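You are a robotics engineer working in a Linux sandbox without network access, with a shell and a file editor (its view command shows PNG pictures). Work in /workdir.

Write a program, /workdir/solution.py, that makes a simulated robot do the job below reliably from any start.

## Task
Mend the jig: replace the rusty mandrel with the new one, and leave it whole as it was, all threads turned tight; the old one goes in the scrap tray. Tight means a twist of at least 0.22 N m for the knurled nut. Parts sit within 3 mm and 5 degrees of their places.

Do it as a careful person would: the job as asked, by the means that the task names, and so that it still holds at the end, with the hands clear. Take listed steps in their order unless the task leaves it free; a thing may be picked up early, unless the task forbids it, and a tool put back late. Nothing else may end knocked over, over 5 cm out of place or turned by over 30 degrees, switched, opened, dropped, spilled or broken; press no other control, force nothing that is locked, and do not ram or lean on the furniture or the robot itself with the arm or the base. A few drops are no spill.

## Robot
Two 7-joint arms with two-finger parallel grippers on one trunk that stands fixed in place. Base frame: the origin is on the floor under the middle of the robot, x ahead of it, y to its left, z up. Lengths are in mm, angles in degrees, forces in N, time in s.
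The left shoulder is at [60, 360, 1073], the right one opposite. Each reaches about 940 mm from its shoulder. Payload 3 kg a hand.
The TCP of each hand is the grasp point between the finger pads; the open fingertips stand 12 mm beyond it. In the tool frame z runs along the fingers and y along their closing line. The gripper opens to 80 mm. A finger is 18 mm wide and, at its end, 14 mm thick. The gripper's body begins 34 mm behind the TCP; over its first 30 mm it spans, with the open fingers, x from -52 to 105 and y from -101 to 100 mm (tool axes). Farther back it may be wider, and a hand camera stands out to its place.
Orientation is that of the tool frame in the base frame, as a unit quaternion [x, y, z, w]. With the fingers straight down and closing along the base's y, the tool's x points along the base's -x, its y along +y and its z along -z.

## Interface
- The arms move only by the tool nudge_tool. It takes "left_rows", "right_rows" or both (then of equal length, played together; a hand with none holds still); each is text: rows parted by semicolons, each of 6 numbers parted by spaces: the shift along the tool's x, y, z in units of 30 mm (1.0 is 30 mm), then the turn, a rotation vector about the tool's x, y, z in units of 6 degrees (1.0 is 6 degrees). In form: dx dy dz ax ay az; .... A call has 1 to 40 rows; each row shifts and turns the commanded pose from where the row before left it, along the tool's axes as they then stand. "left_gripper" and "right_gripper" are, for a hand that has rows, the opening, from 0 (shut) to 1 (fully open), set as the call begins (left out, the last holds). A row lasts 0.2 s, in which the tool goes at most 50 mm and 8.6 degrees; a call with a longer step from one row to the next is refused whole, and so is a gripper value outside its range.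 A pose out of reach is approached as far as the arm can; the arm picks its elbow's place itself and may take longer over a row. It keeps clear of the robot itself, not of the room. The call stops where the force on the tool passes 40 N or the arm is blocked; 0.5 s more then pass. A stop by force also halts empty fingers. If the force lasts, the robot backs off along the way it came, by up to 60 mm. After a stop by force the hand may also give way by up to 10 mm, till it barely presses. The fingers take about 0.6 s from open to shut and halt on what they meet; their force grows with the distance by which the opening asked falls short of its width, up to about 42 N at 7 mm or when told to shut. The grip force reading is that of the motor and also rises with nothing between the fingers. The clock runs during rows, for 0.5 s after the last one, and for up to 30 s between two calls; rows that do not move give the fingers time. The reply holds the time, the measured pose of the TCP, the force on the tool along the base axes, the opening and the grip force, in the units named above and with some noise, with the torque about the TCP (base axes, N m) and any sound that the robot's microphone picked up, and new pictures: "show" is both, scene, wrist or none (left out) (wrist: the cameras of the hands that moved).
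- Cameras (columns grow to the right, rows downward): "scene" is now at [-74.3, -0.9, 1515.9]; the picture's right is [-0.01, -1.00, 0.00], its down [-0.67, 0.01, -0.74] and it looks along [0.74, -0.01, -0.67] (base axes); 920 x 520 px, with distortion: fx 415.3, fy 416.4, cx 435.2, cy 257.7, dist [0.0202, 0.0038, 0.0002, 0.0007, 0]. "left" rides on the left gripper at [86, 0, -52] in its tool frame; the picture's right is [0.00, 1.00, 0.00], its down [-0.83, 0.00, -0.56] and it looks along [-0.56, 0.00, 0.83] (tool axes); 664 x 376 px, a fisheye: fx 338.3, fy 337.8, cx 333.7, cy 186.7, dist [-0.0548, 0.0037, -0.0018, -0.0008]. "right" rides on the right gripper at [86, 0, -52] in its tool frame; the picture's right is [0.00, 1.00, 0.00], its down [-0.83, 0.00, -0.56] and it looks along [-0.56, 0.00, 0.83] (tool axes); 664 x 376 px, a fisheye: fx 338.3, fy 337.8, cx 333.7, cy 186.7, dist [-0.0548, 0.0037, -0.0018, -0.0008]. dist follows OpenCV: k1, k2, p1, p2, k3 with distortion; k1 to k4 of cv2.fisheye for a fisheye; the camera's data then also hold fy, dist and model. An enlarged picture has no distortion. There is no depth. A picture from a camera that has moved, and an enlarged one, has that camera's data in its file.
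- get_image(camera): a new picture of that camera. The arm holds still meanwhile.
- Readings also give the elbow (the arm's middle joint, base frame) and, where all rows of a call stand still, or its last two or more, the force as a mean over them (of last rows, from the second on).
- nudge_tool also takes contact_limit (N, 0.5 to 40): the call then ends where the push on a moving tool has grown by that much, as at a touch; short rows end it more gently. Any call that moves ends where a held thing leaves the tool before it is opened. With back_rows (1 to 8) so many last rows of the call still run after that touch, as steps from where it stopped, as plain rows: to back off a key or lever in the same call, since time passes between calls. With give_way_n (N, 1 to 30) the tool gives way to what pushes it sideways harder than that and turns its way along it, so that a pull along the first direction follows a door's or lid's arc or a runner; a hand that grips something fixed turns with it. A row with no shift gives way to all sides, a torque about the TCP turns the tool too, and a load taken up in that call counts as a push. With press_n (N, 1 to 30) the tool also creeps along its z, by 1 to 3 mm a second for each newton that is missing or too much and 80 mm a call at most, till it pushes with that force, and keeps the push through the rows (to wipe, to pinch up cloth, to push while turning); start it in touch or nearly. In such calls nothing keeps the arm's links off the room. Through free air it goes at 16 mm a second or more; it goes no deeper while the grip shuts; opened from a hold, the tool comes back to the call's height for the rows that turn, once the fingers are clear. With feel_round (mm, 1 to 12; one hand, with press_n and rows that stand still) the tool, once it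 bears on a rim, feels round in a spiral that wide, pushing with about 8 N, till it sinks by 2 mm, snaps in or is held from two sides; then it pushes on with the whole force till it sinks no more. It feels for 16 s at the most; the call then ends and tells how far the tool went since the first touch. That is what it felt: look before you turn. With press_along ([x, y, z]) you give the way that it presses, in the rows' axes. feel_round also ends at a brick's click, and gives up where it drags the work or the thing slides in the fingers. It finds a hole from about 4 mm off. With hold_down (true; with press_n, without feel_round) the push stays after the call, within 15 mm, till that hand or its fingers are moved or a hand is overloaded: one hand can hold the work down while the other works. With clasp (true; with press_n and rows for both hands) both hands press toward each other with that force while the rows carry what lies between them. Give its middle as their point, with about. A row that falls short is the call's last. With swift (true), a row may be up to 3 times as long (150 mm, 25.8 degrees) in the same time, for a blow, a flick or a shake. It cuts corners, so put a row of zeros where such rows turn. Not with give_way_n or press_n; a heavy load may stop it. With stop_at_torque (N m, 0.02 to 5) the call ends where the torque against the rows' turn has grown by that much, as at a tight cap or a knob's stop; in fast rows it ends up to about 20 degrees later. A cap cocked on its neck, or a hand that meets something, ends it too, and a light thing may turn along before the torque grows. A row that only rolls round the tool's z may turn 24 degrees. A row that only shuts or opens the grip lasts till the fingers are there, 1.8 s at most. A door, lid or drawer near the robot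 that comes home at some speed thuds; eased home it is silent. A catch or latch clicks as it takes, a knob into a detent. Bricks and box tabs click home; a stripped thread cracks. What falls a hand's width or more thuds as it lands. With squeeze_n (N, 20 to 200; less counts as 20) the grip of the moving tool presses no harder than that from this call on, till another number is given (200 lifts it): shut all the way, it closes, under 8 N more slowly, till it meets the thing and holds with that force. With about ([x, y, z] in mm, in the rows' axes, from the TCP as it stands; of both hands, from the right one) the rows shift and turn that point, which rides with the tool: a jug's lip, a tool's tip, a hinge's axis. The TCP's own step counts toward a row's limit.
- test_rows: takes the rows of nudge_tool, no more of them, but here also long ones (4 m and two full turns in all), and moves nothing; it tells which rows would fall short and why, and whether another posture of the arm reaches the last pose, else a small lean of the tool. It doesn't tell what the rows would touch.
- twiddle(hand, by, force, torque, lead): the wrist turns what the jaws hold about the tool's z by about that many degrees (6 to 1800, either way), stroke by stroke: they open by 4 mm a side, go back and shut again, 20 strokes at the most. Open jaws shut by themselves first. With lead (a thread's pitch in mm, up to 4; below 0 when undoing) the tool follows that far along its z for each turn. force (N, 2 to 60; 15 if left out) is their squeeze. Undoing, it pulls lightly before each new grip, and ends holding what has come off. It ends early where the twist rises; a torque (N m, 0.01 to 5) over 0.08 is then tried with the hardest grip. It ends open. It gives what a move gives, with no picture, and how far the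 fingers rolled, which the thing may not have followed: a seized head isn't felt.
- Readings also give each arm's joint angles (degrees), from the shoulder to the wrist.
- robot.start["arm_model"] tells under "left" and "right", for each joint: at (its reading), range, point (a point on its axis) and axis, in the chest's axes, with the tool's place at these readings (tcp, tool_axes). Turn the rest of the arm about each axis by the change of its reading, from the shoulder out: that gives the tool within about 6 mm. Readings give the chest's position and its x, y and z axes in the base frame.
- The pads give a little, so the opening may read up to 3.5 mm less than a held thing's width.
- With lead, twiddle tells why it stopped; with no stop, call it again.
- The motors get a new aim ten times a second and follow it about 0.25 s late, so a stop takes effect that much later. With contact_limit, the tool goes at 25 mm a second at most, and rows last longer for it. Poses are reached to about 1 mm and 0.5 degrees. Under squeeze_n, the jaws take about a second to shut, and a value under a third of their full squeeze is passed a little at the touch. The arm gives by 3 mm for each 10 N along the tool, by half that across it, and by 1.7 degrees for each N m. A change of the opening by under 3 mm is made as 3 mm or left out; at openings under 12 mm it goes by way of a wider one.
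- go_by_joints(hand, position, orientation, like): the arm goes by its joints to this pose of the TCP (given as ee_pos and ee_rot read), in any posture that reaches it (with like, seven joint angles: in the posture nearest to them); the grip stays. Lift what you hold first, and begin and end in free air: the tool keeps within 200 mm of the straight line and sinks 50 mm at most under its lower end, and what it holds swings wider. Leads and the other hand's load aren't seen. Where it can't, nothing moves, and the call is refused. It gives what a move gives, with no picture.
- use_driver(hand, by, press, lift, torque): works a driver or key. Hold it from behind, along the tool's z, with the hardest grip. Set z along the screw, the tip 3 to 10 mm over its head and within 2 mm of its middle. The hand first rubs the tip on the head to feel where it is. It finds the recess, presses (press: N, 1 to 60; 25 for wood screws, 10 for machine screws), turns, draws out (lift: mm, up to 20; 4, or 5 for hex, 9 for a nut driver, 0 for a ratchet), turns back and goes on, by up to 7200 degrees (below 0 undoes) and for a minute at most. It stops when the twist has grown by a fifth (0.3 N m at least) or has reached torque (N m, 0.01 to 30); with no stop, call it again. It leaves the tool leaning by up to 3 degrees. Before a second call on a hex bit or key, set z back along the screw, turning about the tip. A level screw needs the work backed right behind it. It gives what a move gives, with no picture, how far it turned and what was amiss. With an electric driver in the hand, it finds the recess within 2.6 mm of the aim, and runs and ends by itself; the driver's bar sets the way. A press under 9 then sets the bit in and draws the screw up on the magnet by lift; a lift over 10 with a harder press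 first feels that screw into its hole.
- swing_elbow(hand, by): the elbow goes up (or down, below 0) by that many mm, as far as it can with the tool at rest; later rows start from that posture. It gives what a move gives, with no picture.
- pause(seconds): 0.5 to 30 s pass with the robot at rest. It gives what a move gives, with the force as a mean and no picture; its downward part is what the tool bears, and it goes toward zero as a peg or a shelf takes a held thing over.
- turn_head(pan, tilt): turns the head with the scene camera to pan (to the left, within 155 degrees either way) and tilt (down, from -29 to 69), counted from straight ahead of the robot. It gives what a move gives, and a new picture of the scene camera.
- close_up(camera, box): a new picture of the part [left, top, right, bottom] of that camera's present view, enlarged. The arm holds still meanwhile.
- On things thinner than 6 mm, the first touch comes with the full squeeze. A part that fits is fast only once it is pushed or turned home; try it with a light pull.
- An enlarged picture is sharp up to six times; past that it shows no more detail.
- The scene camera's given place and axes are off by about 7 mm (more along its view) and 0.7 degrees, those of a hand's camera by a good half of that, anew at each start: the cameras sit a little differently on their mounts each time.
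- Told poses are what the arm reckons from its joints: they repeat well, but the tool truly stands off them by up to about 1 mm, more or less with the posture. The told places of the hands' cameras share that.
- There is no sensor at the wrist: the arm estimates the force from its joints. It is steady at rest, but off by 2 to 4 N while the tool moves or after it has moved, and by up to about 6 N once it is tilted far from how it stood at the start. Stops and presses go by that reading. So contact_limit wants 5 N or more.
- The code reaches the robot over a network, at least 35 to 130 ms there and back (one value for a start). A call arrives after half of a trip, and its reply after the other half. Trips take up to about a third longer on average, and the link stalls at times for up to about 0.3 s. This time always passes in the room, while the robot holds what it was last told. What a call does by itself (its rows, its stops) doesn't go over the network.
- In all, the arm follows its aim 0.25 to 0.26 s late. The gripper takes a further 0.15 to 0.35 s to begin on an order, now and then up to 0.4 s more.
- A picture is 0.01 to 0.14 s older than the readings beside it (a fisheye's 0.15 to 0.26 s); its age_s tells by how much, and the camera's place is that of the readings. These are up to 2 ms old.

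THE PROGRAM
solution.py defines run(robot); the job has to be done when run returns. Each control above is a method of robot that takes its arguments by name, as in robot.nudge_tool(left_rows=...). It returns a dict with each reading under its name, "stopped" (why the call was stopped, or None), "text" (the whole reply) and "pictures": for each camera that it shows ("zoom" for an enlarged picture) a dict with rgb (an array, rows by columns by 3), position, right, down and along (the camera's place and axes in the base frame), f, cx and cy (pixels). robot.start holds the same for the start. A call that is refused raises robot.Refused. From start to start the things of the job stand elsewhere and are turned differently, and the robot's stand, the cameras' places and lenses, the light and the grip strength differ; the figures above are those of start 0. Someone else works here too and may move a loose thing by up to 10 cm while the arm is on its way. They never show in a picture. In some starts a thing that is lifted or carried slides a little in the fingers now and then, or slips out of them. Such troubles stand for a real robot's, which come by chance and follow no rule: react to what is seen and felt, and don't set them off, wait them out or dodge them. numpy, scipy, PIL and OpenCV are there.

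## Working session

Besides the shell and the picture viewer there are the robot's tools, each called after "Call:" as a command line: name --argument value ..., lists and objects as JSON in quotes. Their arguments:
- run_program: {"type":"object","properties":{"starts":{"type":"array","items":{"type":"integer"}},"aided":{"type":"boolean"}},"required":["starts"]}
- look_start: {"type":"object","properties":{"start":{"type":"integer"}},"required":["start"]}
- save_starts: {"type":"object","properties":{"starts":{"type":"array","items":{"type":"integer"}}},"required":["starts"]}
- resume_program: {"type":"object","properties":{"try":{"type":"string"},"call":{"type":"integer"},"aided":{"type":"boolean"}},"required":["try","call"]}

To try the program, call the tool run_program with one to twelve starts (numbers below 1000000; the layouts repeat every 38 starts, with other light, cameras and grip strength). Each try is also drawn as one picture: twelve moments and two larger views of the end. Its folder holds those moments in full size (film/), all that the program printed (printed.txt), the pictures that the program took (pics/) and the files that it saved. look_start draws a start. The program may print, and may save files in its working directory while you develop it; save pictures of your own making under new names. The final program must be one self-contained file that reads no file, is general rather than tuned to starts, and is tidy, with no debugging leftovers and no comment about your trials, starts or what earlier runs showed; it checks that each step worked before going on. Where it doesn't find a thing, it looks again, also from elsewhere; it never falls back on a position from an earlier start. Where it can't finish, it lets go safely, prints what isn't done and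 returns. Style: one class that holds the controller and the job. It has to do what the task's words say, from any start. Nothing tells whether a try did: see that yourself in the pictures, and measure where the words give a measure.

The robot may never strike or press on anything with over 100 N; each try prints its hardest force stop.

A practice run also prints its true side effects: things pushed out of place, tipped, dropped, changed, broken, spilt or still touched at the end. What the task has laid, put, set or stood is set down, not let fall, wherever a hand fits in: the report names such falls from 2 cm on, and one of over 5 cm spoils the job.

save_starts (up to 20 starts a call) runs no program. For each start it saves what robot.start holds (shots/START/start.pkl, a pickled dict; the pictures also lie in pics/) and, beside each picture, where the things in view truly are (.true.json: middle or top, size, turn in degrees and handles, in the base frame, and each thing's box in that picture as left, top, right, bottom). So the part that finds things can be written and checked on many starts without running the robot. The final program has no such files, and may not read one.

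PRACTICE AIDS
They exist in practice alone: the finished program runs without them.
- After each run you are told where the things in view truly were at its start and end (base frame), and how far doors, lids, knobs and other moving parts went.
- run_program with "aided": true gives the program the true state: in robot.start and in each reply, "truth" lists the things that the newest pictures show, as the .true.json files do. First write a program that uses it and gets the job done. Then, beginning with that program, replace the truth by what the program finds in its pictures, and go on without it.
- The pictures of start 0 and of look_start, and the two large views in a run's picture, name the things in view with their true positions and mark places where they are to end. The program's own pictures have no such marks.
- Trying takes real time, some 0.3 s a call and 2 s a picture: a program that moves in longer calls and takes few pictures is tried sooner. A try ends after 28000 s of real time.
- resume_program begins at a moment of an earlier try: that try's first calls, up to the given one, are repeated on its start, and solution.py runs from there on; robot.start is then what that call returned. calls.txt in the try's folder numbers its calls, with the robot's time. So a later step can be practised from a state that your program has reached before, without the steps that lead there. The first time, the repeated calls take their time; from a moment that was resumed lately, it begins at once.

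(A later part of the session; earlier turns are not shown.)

```bash
cd /workdir && cat src/b_vision.py src/c_arm.py
```

```text
# ------------------------------------------------------------------------------------ vision

# A picture without distortion: its channels, the camera's pose, its focal length and its centre.
View = namedtuple("View", "image eye focal centre")
Match = namedtuple("Match", "place doubt quality score")


def channels(rgb):
    """Log red, green and blue, and how much more or less red than rust each pixel is."""
    logs = np.log(np.float32(rgb) + 15)
    return np.dstack([logs, np.abs(logs[..., 0] - logs[..., 1] - 0.42)])


def eye_of(picture):
    axes = np.column_stack([picture["right"], picture["down"], picture["along"]])
    return pose(picture["position"], Rotation.from_matrix(axes).as_matrix())


def box_round(lens, points):
    """The part of a camera's own picture that holds points given in the camera's frame."""
    across = np.linalg.norm(points[:, :2], axis=1, keepdims=True) + 1e-9
    angles = np.arctan2(across, points[:, 2:])
    radii = angles + lens["dist"][0] * angles ** 3 if lens["model"] == "fisheye" else np.tan(angles)
    pixels = lens["f"] * radii * points[:, :2] / across + (lens["cx"], lens["cy"])
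    size = np.array(lens["rgb"].shape[1::-1])
    low = np.clip(pixels.min(axis=0) - 22, 0, size - 90)
    return np.r_[low, np.clip(pixels.max(axis=0) + 22, low + 90, size)].astype(int).tolist()


def project(view, points):
    """The pixels and the depths of points."""
    local = (np.asarray(points, float) - view.eye[:3, 3]) @ view.eye[:3, :3]
    return view.focal * local[..., :2] / np.maximum(local[..., 2:], 1) + view.centre, local[..., 2]


def framed(view, pixels, margin):
    return ((pixels > margin) & (pixels < np.subtract(view.image.shape[1::-1], margin))).all(-1)


def hidden(eye, points, pieces):
    """Which points lie in or behind one of the pieces."""
    result = np.zeros(len(points), bool)
    for blocker in pieces:
        start = blocker.planes[:, :3] @ eye + blocker.planes[:, 3] + 0.15
        rate = (points - eye) @ blocker.planes[:, :3].T
        cross = -start / np.where(np.abs(rate) < 1e-9, 1e-9, rate)
        enter = np.where(rate < 0, cross, 0).max(axis=1)
        result |= enter < np.minimum(np.where(rate >= 0, cross, 1).min(axis=1), 1)
    return result


def outline(view, pieces, blockers, count=260):
    """Visible points on the outlines of the pieces, outward normals, hues and the length in px."""
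    points, normals, hues = [np.zeros((0, 3))], [np.zeros((0, 2))], [np.zeros((0, 4))]
    for part in pieces:
        corners = part.points[project(view, part.points)[1] > 15]
        if len(corners) < 4:
            continue
        pixels = project(view, corners)[0]
        order = cv2.convexHull(pixels.astype(np.float32), returnPoints=False).ravel()
        after = np.roll(order, -1)
        sides = pixels[after] - pixels[order]
        lengths = np.linalg.norm(sides, axis=1) + 1e-9
        ends = np.cumsum(lengths)
        marks = np.arange(0.5, ends[-1], 1.5)
        side = np.searchsorted(ends, marks)
        share = ((ends[side] - marks) / lengths[side])[:, None]
        points.append(share * corners[order[side]] + (1 - share) * corners[after[side]])
        normals.append(sides[side, ::-1] * (1, -1) / lengths[side, None])
        hues.append(np.tile(part.hue, (len(side), 1)))
    points, normals, hues = np.vstack(points), np.vstack(normals), np.vstack(hues)
    keep = np.flatnonzero(framed(view, project(view, points)[0], 6))
    stride = max(1, len(keep) // count)
    keep = keep[::stride][~hidden(view.eye[:3, 3], points[keep[::stride]], [*pieces, *blockers])]
    return points[keep], normals[keep], hues[keep], 1.5 * stride * len(keep)


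def sample(image, pixels):
    pixels = pixels.astype(np.float32)
    return cv2.remap(image, pixels[..., 0], pixels[..., 1], cv2.INTER_LINEAR,
                     borderMode=cv2.BORDER_REPLICATE)


def contrast(image, pixels, normals, hues, gap):
    """How well the step across each pixel suits an outline of that hue."""
    step = sample(image, pixels - gap * normals) - sample(image, pixels + gap * normals)
    any_edge = 2 * np.abs(step[..., :3]).max(axis=-1)
    return np.where(np.any(hues, axis=-1), (step * hues).sum(axis=-1), any_edge)


def motion(view, points, origin):
    """How the points' pixels move with a shift and a turn about the origin: n x 2 x 6."""
    pixels = project(view, points)[0]
    moves = [*np.eye(3), *[np.radians(np.cross(axis, points - origin)) for axis in np.eye(3)]]
    return np.stack([project(view, points + 0.01 * move)[0] - pixels for move in moves], -1) / 0.01


def match(view, shape, guess, errors, blockers=()):
    """Fits a shape's outline to a picture.

    The columns of errors are the ways in which the guess may be off (a shift and a turn, one
    standard deviation each). The quality is the share of the outline that lies on an edge. The
    score is for choosing among fits: it also counts the outline's length and a fit's oddness.
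    """
    random, failed = np.random.default_rng(0), Match(guess, errors @ errors.T, 0.0, 0.0)
    blurred = functools.cache(lambda blur: cv2.GaussianBlur(view.image, (0, 0), blur))

    def edges_at(weights):
        place = shifted(guess, *np.split(errors @ weights, 2))
        points, normals, hues, length = outline(view, placed(shape, place), blockers)
        slope = motion(view, points, place[:3, 3]) @ errors
        return *project(view, points), normals, hues, slope, length

    def jump(weights, spread):
        pixels, _, normals, hues, slope, _ = edges_at(weights)
        if len(pixels) < 25:
            return weights
        tries = random.normal(0, spread, (1000, 6)) * (np.arange(1000) > 0)[:, None]
        moves = (tries @ slope.reshape(-1, 6).T).reshape(1000, -1, 2)
        blur = float(np.clip(np.round(moves.std() / 9), 0.8, 6))
        steps = contrast(blurred(blur), pixels + moves, normals, hues, 1.2 * blur)
        sizes = (pixels + moves).std(axis=1).sum(axis=1) / pixels.std(axis=0).sum()
        scores = np.tanh(steps / 0.25).mean(axis=1) * np.minimum(1, sizes) ** 0.5
        return weights + tries[(scores - 0.003 * ((weights + tries) ** 2).sum(axis=1)).argmax()]

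    def settle(weights):
        for reach in (7, 5, 3, 3):
            pixels, depths, normals, hues, slope, length = edges_at(weights)
            if len(pixels) < 25:
                return failed
            shifts = np.arange(-reach - 1, reach + 1.1, 0.25)[:, None]
            steps = contrast(blurred(0.8), pixels + shifts[..., None] * normals, normals, hues, 1.2)
            best = (steps * np.exp(-0.5 * (shifts / (1.5 * reach)) ** 2)).argmax(axis=0)
            misses, strengths = shifts[best, 0], steps[best, np.arange(len(best))]
            noise, clear = np.hypot(0.35, 0.2 * view.focal / depths), strengths > 0.09
            rows, change = np.einsum("ni,nij->nj", normals, slope), np.zeros(6)
            for _ in range(4):
                left = (misses - rows @ change) / noise
                trust = clear * np.tanh(strengths / 0.2) / (1 + (left / 1.5) ** 2) / noise ** 2
                trust *= min(1, 50 / len(pixels))
                spread = np.linalg.inv(rows.T @ (trust[:, None] * rows) + np.eye(6))
                change = spread @ (rows.T @ (trust * misses) - weights)
            weights = weights + change
        quality = np.mean(clear & (np.abs(left) < 2.5))
        score = length * (quality - 0.35) * np.exp(-weights @ weights / 100)
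        return Match(shifted(guess, *np.split(errors @ weights, 2)), errors @ spread @ errors.T,
                     quality, score)

    best = failed
    for k, spreads in enumerate([(0.4, 0.15), (1.2, 0.5, 0.2, 0.1), *[(2, 1, 0.4, 0.15)] * 3]):
        found = settle(functools.reduce(jump, spreads, np.zeros(6)))
        best = max(best, found, key=lambda found: found.score)
        if k and best.quality > 0.85:
            break
    return best


CELL = 2.0


def overhead(view, centre, half):
    """The picture, redrawn on a square of the level plane about a centre, and what it covers."""
    eye = pose(view.eye[:3, 3], np.column_stack([X, -Y, -Z]))
    corner = centre + (-half, half, 0)
    top = View(None, eye, (eye[2, 3] - centre[2]) / CELL, np.zeros(2))
    ticks = np.arange(0, 2 * half, CELL)
    grid = corner + ticks[None, :, None] * X - ticks[:, None, None] * Y
    pixels = project(view, grid)[0]
    image = sample(cv2.GaussianBlur(view.image, (0, 0), 1), pixels)
    return top._replace(image=image, centre=-project(top, corner)[0]), grid, framed(view, pixels, 4)


def search(view, shape, stances, centre, half):
    """The likeliest poses of a shape that stands anywhere on a square of a level plane."""
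    top, grid, covered = overhead(view, centre, half + 200)
    shape = [part for part in shape if part.hue == shape[0].hue]
    cells = project(top, grid)[0]
    edges = [np.tanh(contrast(top.image, cells, heading(azimuth)[:2], shape[0].hue, 1.2) / 0.25)
             .astype(np.float32) * covered for azimuth in range(0, 360, 20)]
    found = []
    for stance in stances:
        tall = np.ptp(np.vstack([part.points for part in placed(shape, stance)])[:, 2])
        reach = int(np.clip(4 * top.focal / tall, 8, 45))
        ticks = np.arange(-half, half, 2 * reach * CELL) + reach * CELL
        for x, y in itertools.product(ticks, ticks):
            place = shifted(stance, centre + (x, y, 0))
            if not framed(view, project(view, place[:3, 3])[0], -100):
                continue
            points, normals, *_ = outline(top, placed(shape, place), [], 50)
            pixels = project(top, points)[0].round().astype(int)
            if len(pixels) < 10 or not framed(top, pixels, reach + 1).all():
                continue
            sides = np.round(np.degrees(np.arctan2(*normals.T[::-1])) / 20).astype(int)
            scores = sum(edges[side][v - reach:v + reach + 1, u - reach:u + reach + 1]
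                         for (u, v), side in zip(pixels, sides)) / len(pixels)
            v, u = np.subtract(np.unravel_index(scores.argmax(), scores.shape), reach)
            scale = project(top, place[:3, 3])[1] / top.focal
            found.append((scores.max(), shifted(place, scale * np.array([u, -v, 0]))))
    best = []
    for _, place in sorted(found, key=lambda item: -item[0]):
        if len(best) < 6 and all(apart(place, other)[0] > 15 or place[:3, 2] @ other[:3, 2] < 0.8
                                 for other in best):
            best.append(place)
    return best


Bench = namedtuple("Bench", "grid free walls")


def painted(size, outlines):
    """A mask that holds the convex hulls of sets of pixels."""
    mask = np.zeros(size, np.uint8)
    for pixels in outlines:
        cv2.fillConvexPoly(mask, cv2.convexHull(np.round(pixels).astype(np.int32)), 1)
    return mask


def bench_map(view, centre, pieces):
    """The bare bench about a centre, and walls round all that stands on it but the pieces."""
    top, grid, covered = overhead(view, centre, 540)
    known = painted(covered.shape, [project(top, part.points)[0] for part in pieces])
    known = cv2.dilate(known, np.ones((31, 31))) > 0
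    near = covered & ~known & (np.linalg.norm(grid - centre, axis=-1) < 200)
    tint = (cv2.GaussianBlur(top.image, (0, 0), 1) - np.median(top.image[near], axis=0))[..., :3]
    shade = tint.mean(axis=-1)
    step = cv2.morphologyEx(shade, cv2.MORPH_GRADIENT, np.ones((3, 3)))
    bare = covered & (np.ptp(tint, axis=-1) < 0.12) & (np.abs(shade) < 0.5) & (step < 0.07)
    bare = cv2.morphologyEx(np.uint8(bare), cv2.MORPH_OPEN, np.ones((9, 9)))
    regions = cv2.connectedComponents(bare, connectivity=4)[1]
    free = np.uint8(regions == np.bincount(regions[near & (bare > 0)]).argmax())
    spanned = cv2.erode(painted(free.shape, [cv2.findNonZero(free)]), np.ones((25, 25)))
    border = grid[(spanned & cv2.dilate(free, np.ones((3, 3))) > free) & ~known][::4]
    return Bench(grid, free, np.vstack([border + z * Z for z in range(10, 260, 20)]))


def free_places(bench, pieces, name, stance, bias):
    """Poses of a part on the bare bench and clear of the pieces, each with a cost."""
    def cells(points):
        return (points - bench.grid[0, 0])[..., :2] * (1, -1) / CELL

    taken = painted(bench.free.shape, [cells(part.points) for part in pieces])
    room = cv2.distanceTransform(np.uint8(bench.free > taken), cv2.DIST_L2, 5) * CELL
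    centres, found = bench.grid[::8, ::8][room[::8, ::8] > 15], []
    for yaw in range(0, 360, 15):
        place = turned(yaw * Z) @ stance
        margins = sample(room, cells(centres[:, None] + apply(place, SKINS[name][::7]))).min(axis=1)
        costs = np.where(margins > 8, bias(centres) + 0.6 * np.maximum(0, 45 - margins), np.inf)
        found += [(costs[k], shifted(place, centres[k]))
                  for k in np.argsort(costs)[:25] if costs[k] < np.inf]
    return found


# -------------------------------------------------------------------------------------- arms

Arm = namedtuple("Arm", "at limits points axes tool shoulder")
SIDES = {"left": 1, "right": -1}
HOME = np.array([0, 10, 0, 115, 0, 55, 0])
LEAST_BENDS = np.array([-np.inf, -12, -np.inf, 0, -np.inf, 3, -np.inf])
SEEDS = np.array([[20, 40, 0, 90, *wrist, roll] for wrist in ((0, 60), (-130, 40), (130, 40))
                  for roll in (-150, -45, 60)])


def arm_of(start, hand):
    model = start["arm_model"][hand]
    chest = pose(start["chest position"], np.transpose(start["chest axes"]))
    axes = np.array([unit(chest[:3, :3] @ axis) for axis in model["axis"]])
    tool = pose(model["tcp"], Rotation.from_matrix(np.transpose(model["tool_axes"])).as_matrix())
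    return Arm(np.array(model["at"]), np.array(model["range"]), apply(chest, model["point"]),
               axes, chest @ tool, apply(chest, (60, 360 * SIDES[hand], 0)))


def forward(arm, joints):
    """For rows of joint angles: the tool's poses, the joints' effects on it, the elbow's heights."""
    chain, points, axes = np.tile(np.eye(4), (len(joints), 1, 1)), [], []
    for point, axis, change in zip(arm.points, arm.axes, np.radians(joints - arm.at).T):
        points.append(chain[:, :3, :3] @ point + chain[:, :3, 3])
        axes.append(chain[:, :3, :3] @ axis)
        link = np.tile(np.eye(4), (len(joints), 1, 1))
        link[:, :3, :3] = Rotation.from_rotvec(np.outer(change, axis)).as_matrix()
        link[:, :3, 3] = point - link[:, :3, :3] @ point
        chain = chain @ link
    tools, points, axes = chain @ arm.tool, np.stack(points, 1), np.stack(axes, 1)
    slopes = np.concatenate([np.cross(axes, tools[:, None, :3, 3] - points) / 300, axes], 2)
    return tools, slopes, points[:, 3, 2]


def inverse(arm, goal, joints, rounds):
    """Leads rows of joint angles to a pose, and gives the degrees left to the nearest limit.

    The shoulder and the wrist count as at a limit where they are straight.
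    """
    low, high = np.maximum(arm.limits[:, 0], LEAST_BENDS), arm.limits[:, 1]
    for k in range(rounds + 4):
        tools, slopes, _ = forward(arm, joints)
        turns = Rotation.from_matrix(goal[..., :3, :3] @ tools[:, :3, :3].transpose(0, 2, 1))
        miss = np.hstack([(goal[..., :3, 3] - tools[:, :3, 3]) / 300, turns.as_rotvec()])
        push = np.exp(np.minimum(0, low - joints) / 18) - np.exp((joints - high) / 18)
        step = (0.6 * push - 0.002 * joints * (np.arange(7) == 2)) * (k < rounds)
        left = miss - np.einsum("nji,nj->ni", slopes, step)
        square = slopes.transpose(0, 2, 1) @ slopes + 1e-3 * np.eye(6)
        step += (slopes @ np.linalg.solve(square, left[..., None]))[..., 0]
        step /= np.maximum(1, np.abs(step).max(axis=1, keepdims=True) / 0.35)
        joints = np.clip(joints + np.degrees(step), *arm.limits.T)
    slack = np.minimum(joints - low, high - joints).min(axis=1)
    return joints, np.where(np.linalg.norm(miss, axis=1) < 0.005, slack, -np.inf)


def follow(arm, joints, goals):
    """The postures in which straight moves from a posture end, and their slack."""
    start = forward(arm, joints[None])[0][0]
    turns = Rotation.from_matrix(goals[:, :3, :3] @ start[:3, :3].T).as_rotvec()
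    joints, passed = np.tile(joints, (len(goals), 1)), True
    for share in np.linspace(0, 1, 9)[1:]:
        between = start + share * (goals - start)
        between[:, :3, :3] = Rotation.from_rotvec(share * turns).as_matrix() @ start[:3, :3]
        joints, slack = inverse(arm, between, joints, 2)
        passed &= slack > 2
    return joints, np.where(passed, slack, -np.inf)


def postures(arm, joints, goals, detour, probes):
    """For each goal the best posture and its ease, which is its slack there and nearby.

    A posture that no straight move leads to costs the detour, and is tried for the first goals
    only. The probes are further poses, counted from the goal, that the arm has to reach.
    """
    first = np.arange(min(len(goals), 80))
    which = np.r_[np.arange(len(goals)), np.repeat(first, len(SEEDS))]
    tools = goals[which]
    others = inverse(arm, tools[len(goals):], np.tile(SEEDS, (len(first), 1)), 22)
    joints, slack = map(np.concatenate, zip(follow(arm, joints, goals), others))
    farther, higher = tools.copy(), pose(110 * Z) @ tools
    farther[:, :3, 3] += 0.012 * (tools[:, :3, 3] - arm.shoulder)
    for nearby in (farther, higher, *[tools @ probe for probe in probes]):
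        live = slack > 4
        if live.any():
            slack[live] = np.minimum(slack[live], inverse(arm, nearby[live], joints[live], 2)[1])
    ease = np.where(slack > 4, np.minimum(slack, 25), -np.inf)
    ease[len(goals):] -= detour
    order = np.lexsort((-ease, which))
    best = order[np.searchsorted(which[order], np.arange(len(goals)))]
    return joints[best], ease[best]
```

```bash
cd /workdir && sed -n 1,470p src/d_job.py
```

```text
# --------------------------------------------------------------------------------------- job

Hold = namedtuple("Hold", "name grip first")     # the tool in the part's frame, now and at first
Choice = namedtuple("Choice", "score index tool joints")
Pick = namedtuple("Pick", "score hand place grip joints")

WORK_AREA = [(x, y, BENCH_HEIGHT) for x in (500, 1000) for y in (-480, 480)]
PARKS = {hand: pose((620, 380 * side, 1020), pointing(180, 90)) for hand, side in SIDES.items()}
WAITING_Y = 330
STROKE = 16
NUT_TOUCH = 32.3    # from the nut's axis to the TCP, as the shut fingertips touch the knurl
TIGHT_DRAG = 17     # N along the knurl, which is 0.3 N m
HOPS = [0 * X] + [radius * heading(azimuth) for radius in (1.8, 3.4)
                  for azimuth in (0, 180, 60, 240, 120, 300)]


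class Trouble(Exception):
    """A step did not go as planned."""


class Mender:
    """Works both arms and does the job."""

    def __init__(self, robot):
        self.robot, self.state = robot, dict(robot.start)
        self.arms = {hand: arm_of(robot.start, hand) for hand in SIDES}
        self.aims = {hand: self.tool(hand) for hand in SIDES}      # the commanded poses
        self.lenses = robot.start["pictures"]
        self.mounts = {hand: np.linalg.inv(self.tool(hand)) @ eye_of(self.lenses[hand])
                       for hand in SIDES}
        self.head = eye_of(self.lenses["scene"])
        self.fixes = {}                       # how each camera truly sits on its mount
        self.places, self.doubts = {}, {}     # where the things are believed to be
        self.holds, self.lost = {}, set()
        self.first_view = self.bench = None
        self.hands = list(SIDES)              # the one that is to work the nut comes first
        self.active = self.hands[0]
        self.tight = self.checked = False
        self.random, self.whim = np.random.default_rng(0), 0

    # What is known.

    def tool(self, hand):
        rotation = Rotation.from_quat(self.state[f"{hand}_ee_rot"]).as_matrix()
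        return pose(self.state[f"{hand}_ee_pos"], rotation)

    def width(self, hand):
        return self.state[f"{hand}_grip_width"]

    def joints(self, hand):
        return np.array(self.state[f"{hand}_joint angles"], float)

    def bench_level(self):
        return self.places["jig"][2, 3] if "jig" in self.places else BENCH_HEIGHT

    def holder_of(self, name):
        return next((hand for hand, hold in self.holds.items() if hold.name == name), None)

    def free_hands(self):
        return [hand for hand in self.hands if hand not in self.holds]

    def others(self, *names):
        return [name for name in self.places if name not in names and name not in self.lost]

    def pieces(self, names):
        return [part for name in names for part in placed(SHAPES[name], self.places[name])]

    def obstacles(self, *ignored):
        points = [apply(self.places[name], SKINS[name]) for name in self.others(*ignored)]
        return np.vstack([self.bench.walls if self.bench else np.zeros((0, 3)), *points])

    def within(self, carrier, place):
        return np.linalg.inv(self.places[carrier]) @ place

    def in_tray(self, place):
        return (np.abs(self.within("tray", place)[:3, 3]) < (90, 46, 24)).all()

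    def carrier(self, name):
        """The thing that a part stands in or lies in, if any."""
        if name not in PARTS or name in self.lost or self.holder_of(name):
            return None
        for carrier, seats in (("jig", [pose()]), ("holder", HOLDER_SEATS)):
            if carrier in self.places:
                place = self.within(carrier, self.places[name])
                near = min(np.linalg.norm((place - seat)[:2, 3]) for seat in seats)
                if near < 10 and abs(place[2, 2]) > 0.9:
                    return carrier
        return "tray" if "tray" in self.places and self.in_tray(self.places[name]) else None

    def seat(self, name, rise=0):
        return self.places["jig"] @ pose((SEATS[name] + rise) * Z)

    def rise(self, name):
        """How far a part is above its seat in the jig."""
        return self.within("jig", self.places[name])[2, 3] - SEATS[name]

    def seated(self, name):
        if self.carrier(name) != "jig":
            return False
        angle = min(apart(place, self.seat(name))[1] for place in alike(name, self.places[name]))
        return abs(self.rise(name)) < 3 and angle < 5

    def in_way(self, name):
        """Whether a part is still in a hand, or where the hands work on the jig."""
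        points = apply(self.places[name], SKINS[name])
        return name not in self.lost and (
            self.holder_of(name) or gap(WORKING_ROOM, self.places["jig"], points) < -5)

    def nut_aside(self):
        if self.holder_of("nut"):
            return abs(self.places["nut"][1, 3]) > WAITING_Y - 20
        return not self.in_way("nut")

    # Moving.

    def call(self, control, **arguments):
        """Uses a control of the robot and keeps track of what the hands hold."""
        reply = getattr(self.robot, control)(**arguments)
        self.state.update(reply)
        if reply["stopped"] or "press_n" in arguments or "out of reach" in reply["text"]:
            self.aims[self.active] = self.tool(self.active)
        for hand, (name, grip, _) in list(self.holds.items()):
            self.places[name] = self.tool(hand) @ np.linalg.inv(grip)
            if self.width(hand) < PARTS[name].widths[0]:
                del self.holds[hand]
                self.lost.add(name)
                raise Trouble(f"the {NAMES[name]} slipped out of the fingers")
        return reply

    def play(self, hand, way, **options):
        """Leads a hand through poses, and tells why it stopped if it did."""
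        self.active = hand
        for k in range(0, len(way), 40):
            rows = rows_of([self.aims[hand], *way[k:k + 40]])
            self.aims[hand] = way[k:k + 40][-1]
            stopped = self.call("nudge_tool", **{f"{hand}_rows": rows}, **options)["stopped"]
            if stopped:
                return stopped
        return None

    def drive(self, hand, way):
        """Leads a hand through free air, and sees that it gets there."""
        for _ in range(2):
            stopped = self.play(hand, way)
            if not stopped and (apart(self.tool(hand), way[-1]) < (3, 2)).all():
                return
            self.aims[hand] = self.tool(hand)
            if stopped or apart(self.tool(hand), way[-1])[0] > 30:
                break
            way = line(self.aims[hand], way[-1], 6, 3)
        raise Trouble(f"the {hand} hand did not get to its goal ({stopped or 'it fell short'})")

    def move(self, hand, goal):
        self.drive(hand, line(self.aims[hand], goal, 12, 4))

    def feel(self, hand, goal, step, limit, enough):
        """Moves gently till the goal or a touch, and tells whether it came near enough.

        The force reading drifts, so an early stop is tried once more, a little more firmly.
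        """
        start = self.aims[hand]
        for push in (limit, limit + 3):
            self.play(hand, line(self.aims[hand], goal, step), contact_limit=push)
            if apart(self.tool(hand), goal)[0] < enough:
                return True
            self.play(hand, line(self.tool(hand), start, 2)[:1])
        return False

    def spread(self, hand, opening):
        self.play(hand, [self.aims[hand]], **{f"{hand}_gripper": min(1, opening / 80)})

    def lift_elbow(self, hand):
        """Brings the elbow back up, for it sinks as the arm works and straightens the wrist."""
        arm, joints = self.arms[hand], self.joints(hand)[None]
        better = inverse(arm, forward(arm, joints)[0], joints, 30)[0]
        rise = float(forward(arm, better)[2][0] - forward(arm, joints)[2][0])
        if rise > 15:
            self.call("swing_elbow", hand=hand, by=rise)

    def route(self, hand, goal):
        """A way along the straight line to a pose, raised wherever something is near."""
        start, hold = self.aims[hand], self.holds.get(hand)
        body = hand_shape(round(self.width(hand)))
        if hold:
            body = body + placed(SHAPES[hold.name], np.linalg.inv(hold.grip))
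        obstacles = self.obstacles(hold and hold.name)
        pace = 20 if hold else 35
        steps, lifts = [start, *line(start, goal, pace, 7)], []
        for step in steps:
            lifts.append(max(0, self.bench_level() + 25 - lowest(body, step)))
            while gap(body, shifted(step, lifts[-1] * Z), obstacles) < 15:
                lifts[-1] += 6
        lifts = maximum_filter1d(lifts, 3)
        lifts = np.minimum(np.maximum.accumulate(lifts), np.maximum.accumulate(lifts[::-1])[::-1])
        steps = [shifted(step, lift * Z) for step, lift in zip(steps, lifts)]
        return [*line(start, steps[0], pace / 2), *through([steps[0], *steps], 1.3 * pace),
                *through([steps[-1], steps[-1], goal], pace / 2)]

    def passable(self, hand, way):
        rows = rows_of([self.aims[hand], *way[::-1][::len(way) // 40 + 1][::-1]])
        return "every row is in reach" in self.robot.test_rows(**{f"{hand}_rows": rows})["text"]

    def drawn_in(self, hand, place, reach, height):
        """The pose, brought within a reach of the shoulder and to a height over the bench."""
        outward = (place[:3, 3] - self.arms[hand].shoulder) * (1, 1, 0)
        back = max(0, np.linalg.norm(outward) - reach) * unit(outward)
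        return shifted(place, (self.bench_level() + height - place[2, 3]) * Z - back)

    def swing(self, hand, goal, like):
        """Changes to the posture that suits a goal, by short hops of the joints high in the air."""
        arm = self.arms[hand]
        self.drive(hand, self.route(hand, self.drawn_in(hand, self.aims[hand], 660, 300)))
        change = follow(arm, like, self.drawn_in(hand, goal, 660, 300)[None])[0] - self.joints(hand)
        hops = int(np.abs(change).max() / 70) + 1
        between = self.joints(hand) + change * np.arange(1, hops + 1)[:, None] / hops
        for tool, joints in zip(forward(arm, between)[0], between):
            tool[2, 3] = max(tool[2, 3], self.bench_level() + 300)
            self.call("go_by_joints", hand=hand, position=tool[:3, 3].tolist(), like=joints.tolist(),
                      orientation=Rotation.from_matrix(tool[:3, :3]).as_quat().tolist())
            self.aims[hand] = self.tool(hand) if self.state["stopped"] else tool

    def travel(self, hand, goal, like):
        """Goes to a pose and ends in about that posture."""
        ends, slack = follow(self.arms[hand], self.joints(hand), goal[None])
        way = self.route(hand, goal)
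        if slack[0] < 0 or np.abs(ends[0] - like).max() > 90 or not self.passable(hand, way):
            self.swing(hand, goal, like)
            way = self.route(hand, goal)
            if not self.passable(hand, way):
                raise Trouble(f"the {hand} arm can't reach its goal")
        self.drive(hand, way)
        self.lift_elbow(hand)

    def park(self, *hands):
        for hand in hands:
            if hand not in self.holds and apart(self.tool(hand), PARKS[hand])[0] > 20:
                self.travel(hand, PARKS[hand], HOME)

    def make_way(self, hand):
        self.park(*[other for other in SIDES if other != hand])

    # Looking.

    def view(self, camera, points=None):
        """An enlarged picture that holds the points, or all that a hand's camera sees."""
        lens, eye = self.lenses[camera], self.head
        if camera in SIDES:
            self.call("pause", seconds=0.5)
            eye = self.tool(camera) @ self.mounts[camera]
        part = [0, 0, *lens["rgb"].shape[1::-1]]
        if points is not None:
            part = box_round(lens, apply(np.linalg.inv(eye), points))
        picture = self.robot.close_up(camera=camera, box=part)["pictures"]["zoom"]
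        return View(channels(picture["rgb"]), eye_of(picture) @ self.fixes.get(camera, pose()),
                    picture["f"], np.array([picture["cx"], picture["cy"]]))

    def overview(self, pan):
        self.head = eye_of(self.call("turn_head", pan=pan, tilt=42)["pictures"]["scene"])
        return self.view("scene", apply(turned(pan * Z), WORK_AREA))

    def calibrate(self, camera, view, shape, place, errors, blockers=()):
        """Learns how a camera truly sits, from a shape whose pose is known. Corrects the view."""
        found = match(view, shape, place,
                      moves_about(view.eye[:3, 3], np.eye(3), place) * np.repeat(errors, 3), blockers)
        if found.quality < 0.5:
            raise Trouble(f"the {camera} camera could not be checked")
        eye = place @ np.linalg.inv(found.place) @ view.eye
        self.fixes[camera] = self.fixes.get(camera, pose()) @ np.linalg.inv(view.eye) @ eye
        return view._replace(eye=eye)

    def blockers(self, *names):
        """What may hide the named things. The tray is too shallow to count."""
        covers = [placed(finger_cover(self.width(hand), 16), self.tool(hand)) for hand in SIDES]
        return sum(covers, self.pieces(self.others("tray", *names)))

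    def locate(self, view, name, guesses, least):
        """Puts a thing where it best fits the picture, and tells whether it fits anywhere.

        A guess is a pose and its errors. The likelier guesses come first.
        """
        blockers = self.blockers(name)
        fits = [match(view, SHAPES[name], *guess, blockers) for guess in guesses]
        fits = [found._replace(score=found.score * 0.98 ** k) for k, found in enumerate(fits)
                if found.quality > least and self.vacant(name, found.place)]
        if not fits:
            return False
        place, self.doubts[name], *_ = max(fits, key=lambda found: found.score)
        if name in self.places and name not in PARTS:
            place = nearest(alike(name, place), self.places[name])
            for rider in [rider for rider in self.places if self.carrier(rider) == name]:
                self.places[rider] = place @ self.within(name, self.places[rider])
        self.places[name] = place
        self.lost.discard(name)
        return True

    def vacant(self, name, place):
        """Whether a mandrel can be at a place, without being the other one."""
        twin = {"old": "new", "new": "old"}.get(name)
        return twin not in self.others() or (apart(place, self.places[twin])[0] > 25
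                                             or place[:3, 2] @ self.places[twin][:3, 2] < 0.9)

    def locate_held(self, view, hand):
        """Sees how a part sits in the fingers, where it may have slid or swung."""
        hold, tool, guesses = self.holds[hand], self.tool(hand), []
        for grip, out, down, swing in ((hold.grip, 1.5, 1.5, 1.2), (hold.first, 4, 7, 6)):
            place = tool @ np.linalg.inv(grip)
            axes = np.column_stack([np.cross(tool[:3, 1], place[:3, 2]), tool[:3, 1], place[:3, 2]])
            guesses.append((place, moves_about(apply(tool, 3 * Z), axes, place)
                            * (out, 0.5, down, 0.5, swing, 0.5)))
        if not self.locate(view, hold.name, guesses, 0.5):
            raise Trouble(f"the {NAMES[hold.name]} can't be made out in the fingers")
        self.holds[hand] = hold._replace(grip=self.within(hold.name, tool))

    def check_camera(self, hand):
        """Calibrates a hand's camera by the finger pads, before it is first used."""
        if hand not in self.fixes:
            self.spread(hand, 46)
            marks, tool = pad_marks(self.width(hand)), self.tool(hand)
            view = self.view(hand, apply(tool, [(x, y, 0) for x in (-12, 24) for y in (-42, 42)]))
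            self.calibrate(hand, view, marks, tool, (4.5, 0.3),
                           placed(finger_cover(self.width(hand), 1.5), tool))

    def look(self, hand, *names):
        """Renews the poses of things with a hand's camera, those of their carriers first."""
        self.check_camera(hand)
        names = list(dict.fromkeys([*filter(None, map(self.carrier, names)), *names]))
        view = self.view(hand, np.vstack([apply(self.places[name], SKINS[name]) for name in names]))
        for name in names:
            errors = np.linalg.cholesky(self.doubts[name] + doubt_of(1, 0.6, 0.2, 0.4))
            if self.holder_of(name):
                self.locate_held(view, hand)
            elif not self.locate(view, name, [(self.places[name], errors)], 0.55) and name != "jig":
                self.lost.add(name)
                raise Trouble(f"the {NAMES[name]} is not where it was expected")

    def overlook(self, hand, point):
        """Brings a hand's camera high over the bench in front of a point."""
        outward = point - self.arms[hand].shoulder
        azimuth = np.degrees(np.arctan2(outward[1], outward[0]))
        tool = pose(point - 100 * heading(azimuth), pointing(180 + azimuth, 90))
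        self.make_way(hand)
        self.travel(hand, self.drawn_in(hand, tool, 700, 240), HOME)
        self.check_camera(hand)

    def niches(self, name):
        """The places in the jig and in the holder where a part may stand."""
        if name == "rest":
            return [self.seat(name), *[self.seat(name, 16) @ turned(yaw * Z) for yaw in (0, -6, 6)],
                    *[self.seat(name, -3) @ turned(yaw * Z) for yaw in range(25, 160, 8)]]
        if name == "nut":
            return [self.seat(name, THREAD_LENGTH)]
        seats = HOLDER_SEATS if name == "new" and "holder" in self.others() else []
        return [self.places["holder"] @ seat for seat in seats] + [self.seat(name)]

    def find(self, view, name, reach):
        """Searches a picture for a lost thing: in its niches, lying on the bench, or leaning."""
        def in_sight(place):
            dots = apply(place, SKINS[name][::5])
            return np.mean(framed(view, project(view, dots)[0], 0)
                           & ~hidden(view.eye[:3, 3], dots, self.blockers(name))) > 0.3

        def tried(places, doubts, least):
            places = list(filter(in_sight, places))
            guesses = [(place, np.sqrt(doubt)) for doubt in doubts for place in places]
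            return self.locate(view, name, guesses, least)

        def anywhere():
            centre = self.places.get(name, self.places["jig"])[:3, 3] * (1, 1, 0)
            stances = [turned(yaw * Z) @ stance for stance in STANCES[name]
                       for yaw in yaws_of(name, stance)]
            return search(view, SHAPES[name], stances, centre + self.bench_level() * Z, reach)

        if name in PARTS:
            found = (tried(self.niches(name), [doubt_of(1.5, 2, 1.5, 3)], 0.55)
                     or tried(anywhere(), [doubt_of(7, 2, 1, 6), doubt_of(9, 9, 9, 6)], 0.66))
        else:
            found = tried(anywhere(), [doubt_of(5, 0.7, 0.3, 3)], 0.68)
        if found:
            sway = apart(self.places[name], view.eye)[0] / 300
            self.doubts[name] += doubt_of(sway, 0.3, 0.1, sway / 3)
        return found

    def confirm(self, name):
        """Searches again from near for a part that was made out from afar."""
        middle = self.places[name][:3, 3]
        hand = max(self.free_hands(), key=lambda hand: SIDES[hand] * middle[1])
        self.overlook(hand, middle)
        self.lost.add(name)
        self.find(self.view(hand, middle + 100 * np.array([X, Y, -X, -Y])), name, 60)

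    def views(self):
        """Pictures of the bench, from one place after another."""
        if not self.bench:
            yield self.first_view
        elif self.active in self.fixes:
            yield self.view(self.active)
        self.park(*SIDES)
        yield self.overview(0)
        for hand in self.free_hands():
            for aside in (0, 250):
                self.overlook(hand, self.places["jig"][:3, 3] + aside * SIDES[hand] * Y)
                self.look(hand, "jig")
                yield self.view(hand)
        self.park(*SIDES)
        for pan in (25, -25):
            yield self.overview(pan)

    def find_lost(self):
        for view in self.views():
            for name in [name for name in NAMES if name in self.lost]:
                found = self.find(view, name, 260 if name in self.places else 480)
                if found and name in PARTS and self.carrier(name) in (None, "tray"):
                    self.confirm(name)
            if not self.lost:
                return
        raise Trouble("can't find the " + " and the ".join(NAMES[name] for name in self.lost))

    def survey(self):
        """Finds the jig from afar and from near, and corrects the scene camera by it."""
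        whole, stances = SHAPES["whole"], [turned(yaw * Z) for yaw in yaws_of("jig", pose())]
        self.park(*SIDES)
        for pan in (0, 30, -30):
            view = self.overview(pan)
            guesses = search(view, whole, stances, 750 * heading(pan) + BENCH_HEIGHT * Z, 500)
            fits = [match(view, whole, guess, np.diag([5, 5, 8, 0.2, 0.2, 3])) for guess in guesses]
            found = max(fits, key=lambda found: found.score, default=None)
            if found and found.quality > 0.5:
                break
        else:
            raise Trouble("can't find the jig")
        self.places, self.doubts = {"whole": found.place}, {"whole": doubt_of(12, 12, 0.1, 2)}
        self.lost = set()
        self.overlook(self.hands[0], found.place[:3, 3])
        self.look(self.hands[0], "whole")
        jig = self.places["whole"]
        self.first_view = self.calibrate("scene", view, whole, jig, (7, 0.5))
        self.places = {"jig": jig, **{name: jig @ STACK[name] for name in STACK}}
        self.doubts = {name: doubt_of(0.5, 0.5, 0.2, 0.4) for name in self.places}
        self.lost = {"holder", "tray", "new"}

    def map_bench(self):
        centre = self.places["jig"][:3, 3] * (1, 0, 1)
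        self.bench = bench_map(self.first_view, centre, self.pieces(self.others()))
        self.hands.sort(key=lambda hand: SIDES[hand] * self.within("jig", self.places["new"])[1, 3])

    # Planning. A goal is a pair of a cost and a part's pose.

    def seats(self, name):
        rises = (THREAD_LENGTH, 12, 18, 24) if name == "nut" else (0,)
        return [(rise - rises[0], self.seat(name, rise) @ turned(yaw * Z))
                for rise in rises for yaw in range(0, 360, 180 if name == "rest" else 5)]

    def tray_places(self):
        return [((abs(along) + abs(yaw)) / 2,
                 self.places["tray"] @ pose((along, 0, TRAY_FLOOR), turn((end + yaw) * Z)) @ LYING)
                for end in (0, 180) for yaw in (0, -8, 8, -16, 16) for along in (0, -14, 14)]

    def spots(self, name, stance, bias):
        """Free places on the bench, the near ones first. A bias adds to the cost of points."""
        taken = self.pieces(self.others(name)) + placed(WORKING_ROOM, self.places["jig"])
        here = self.places[name][:3, 3]
        return free_places(self.bench, taken, name, stance, lambda points: (
            bias(points) + 0.05 * np.linalg.norm(points - here, axis=1)))

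    def bench_places(self, name):
        """Where to lay a part. Ground that both arms reach is kept for passing a mandrel on."""
        def bias(points):
            reach = np.max([np.linalg.norm((points - arm.shoulder)[:, :2], axis=1)
```

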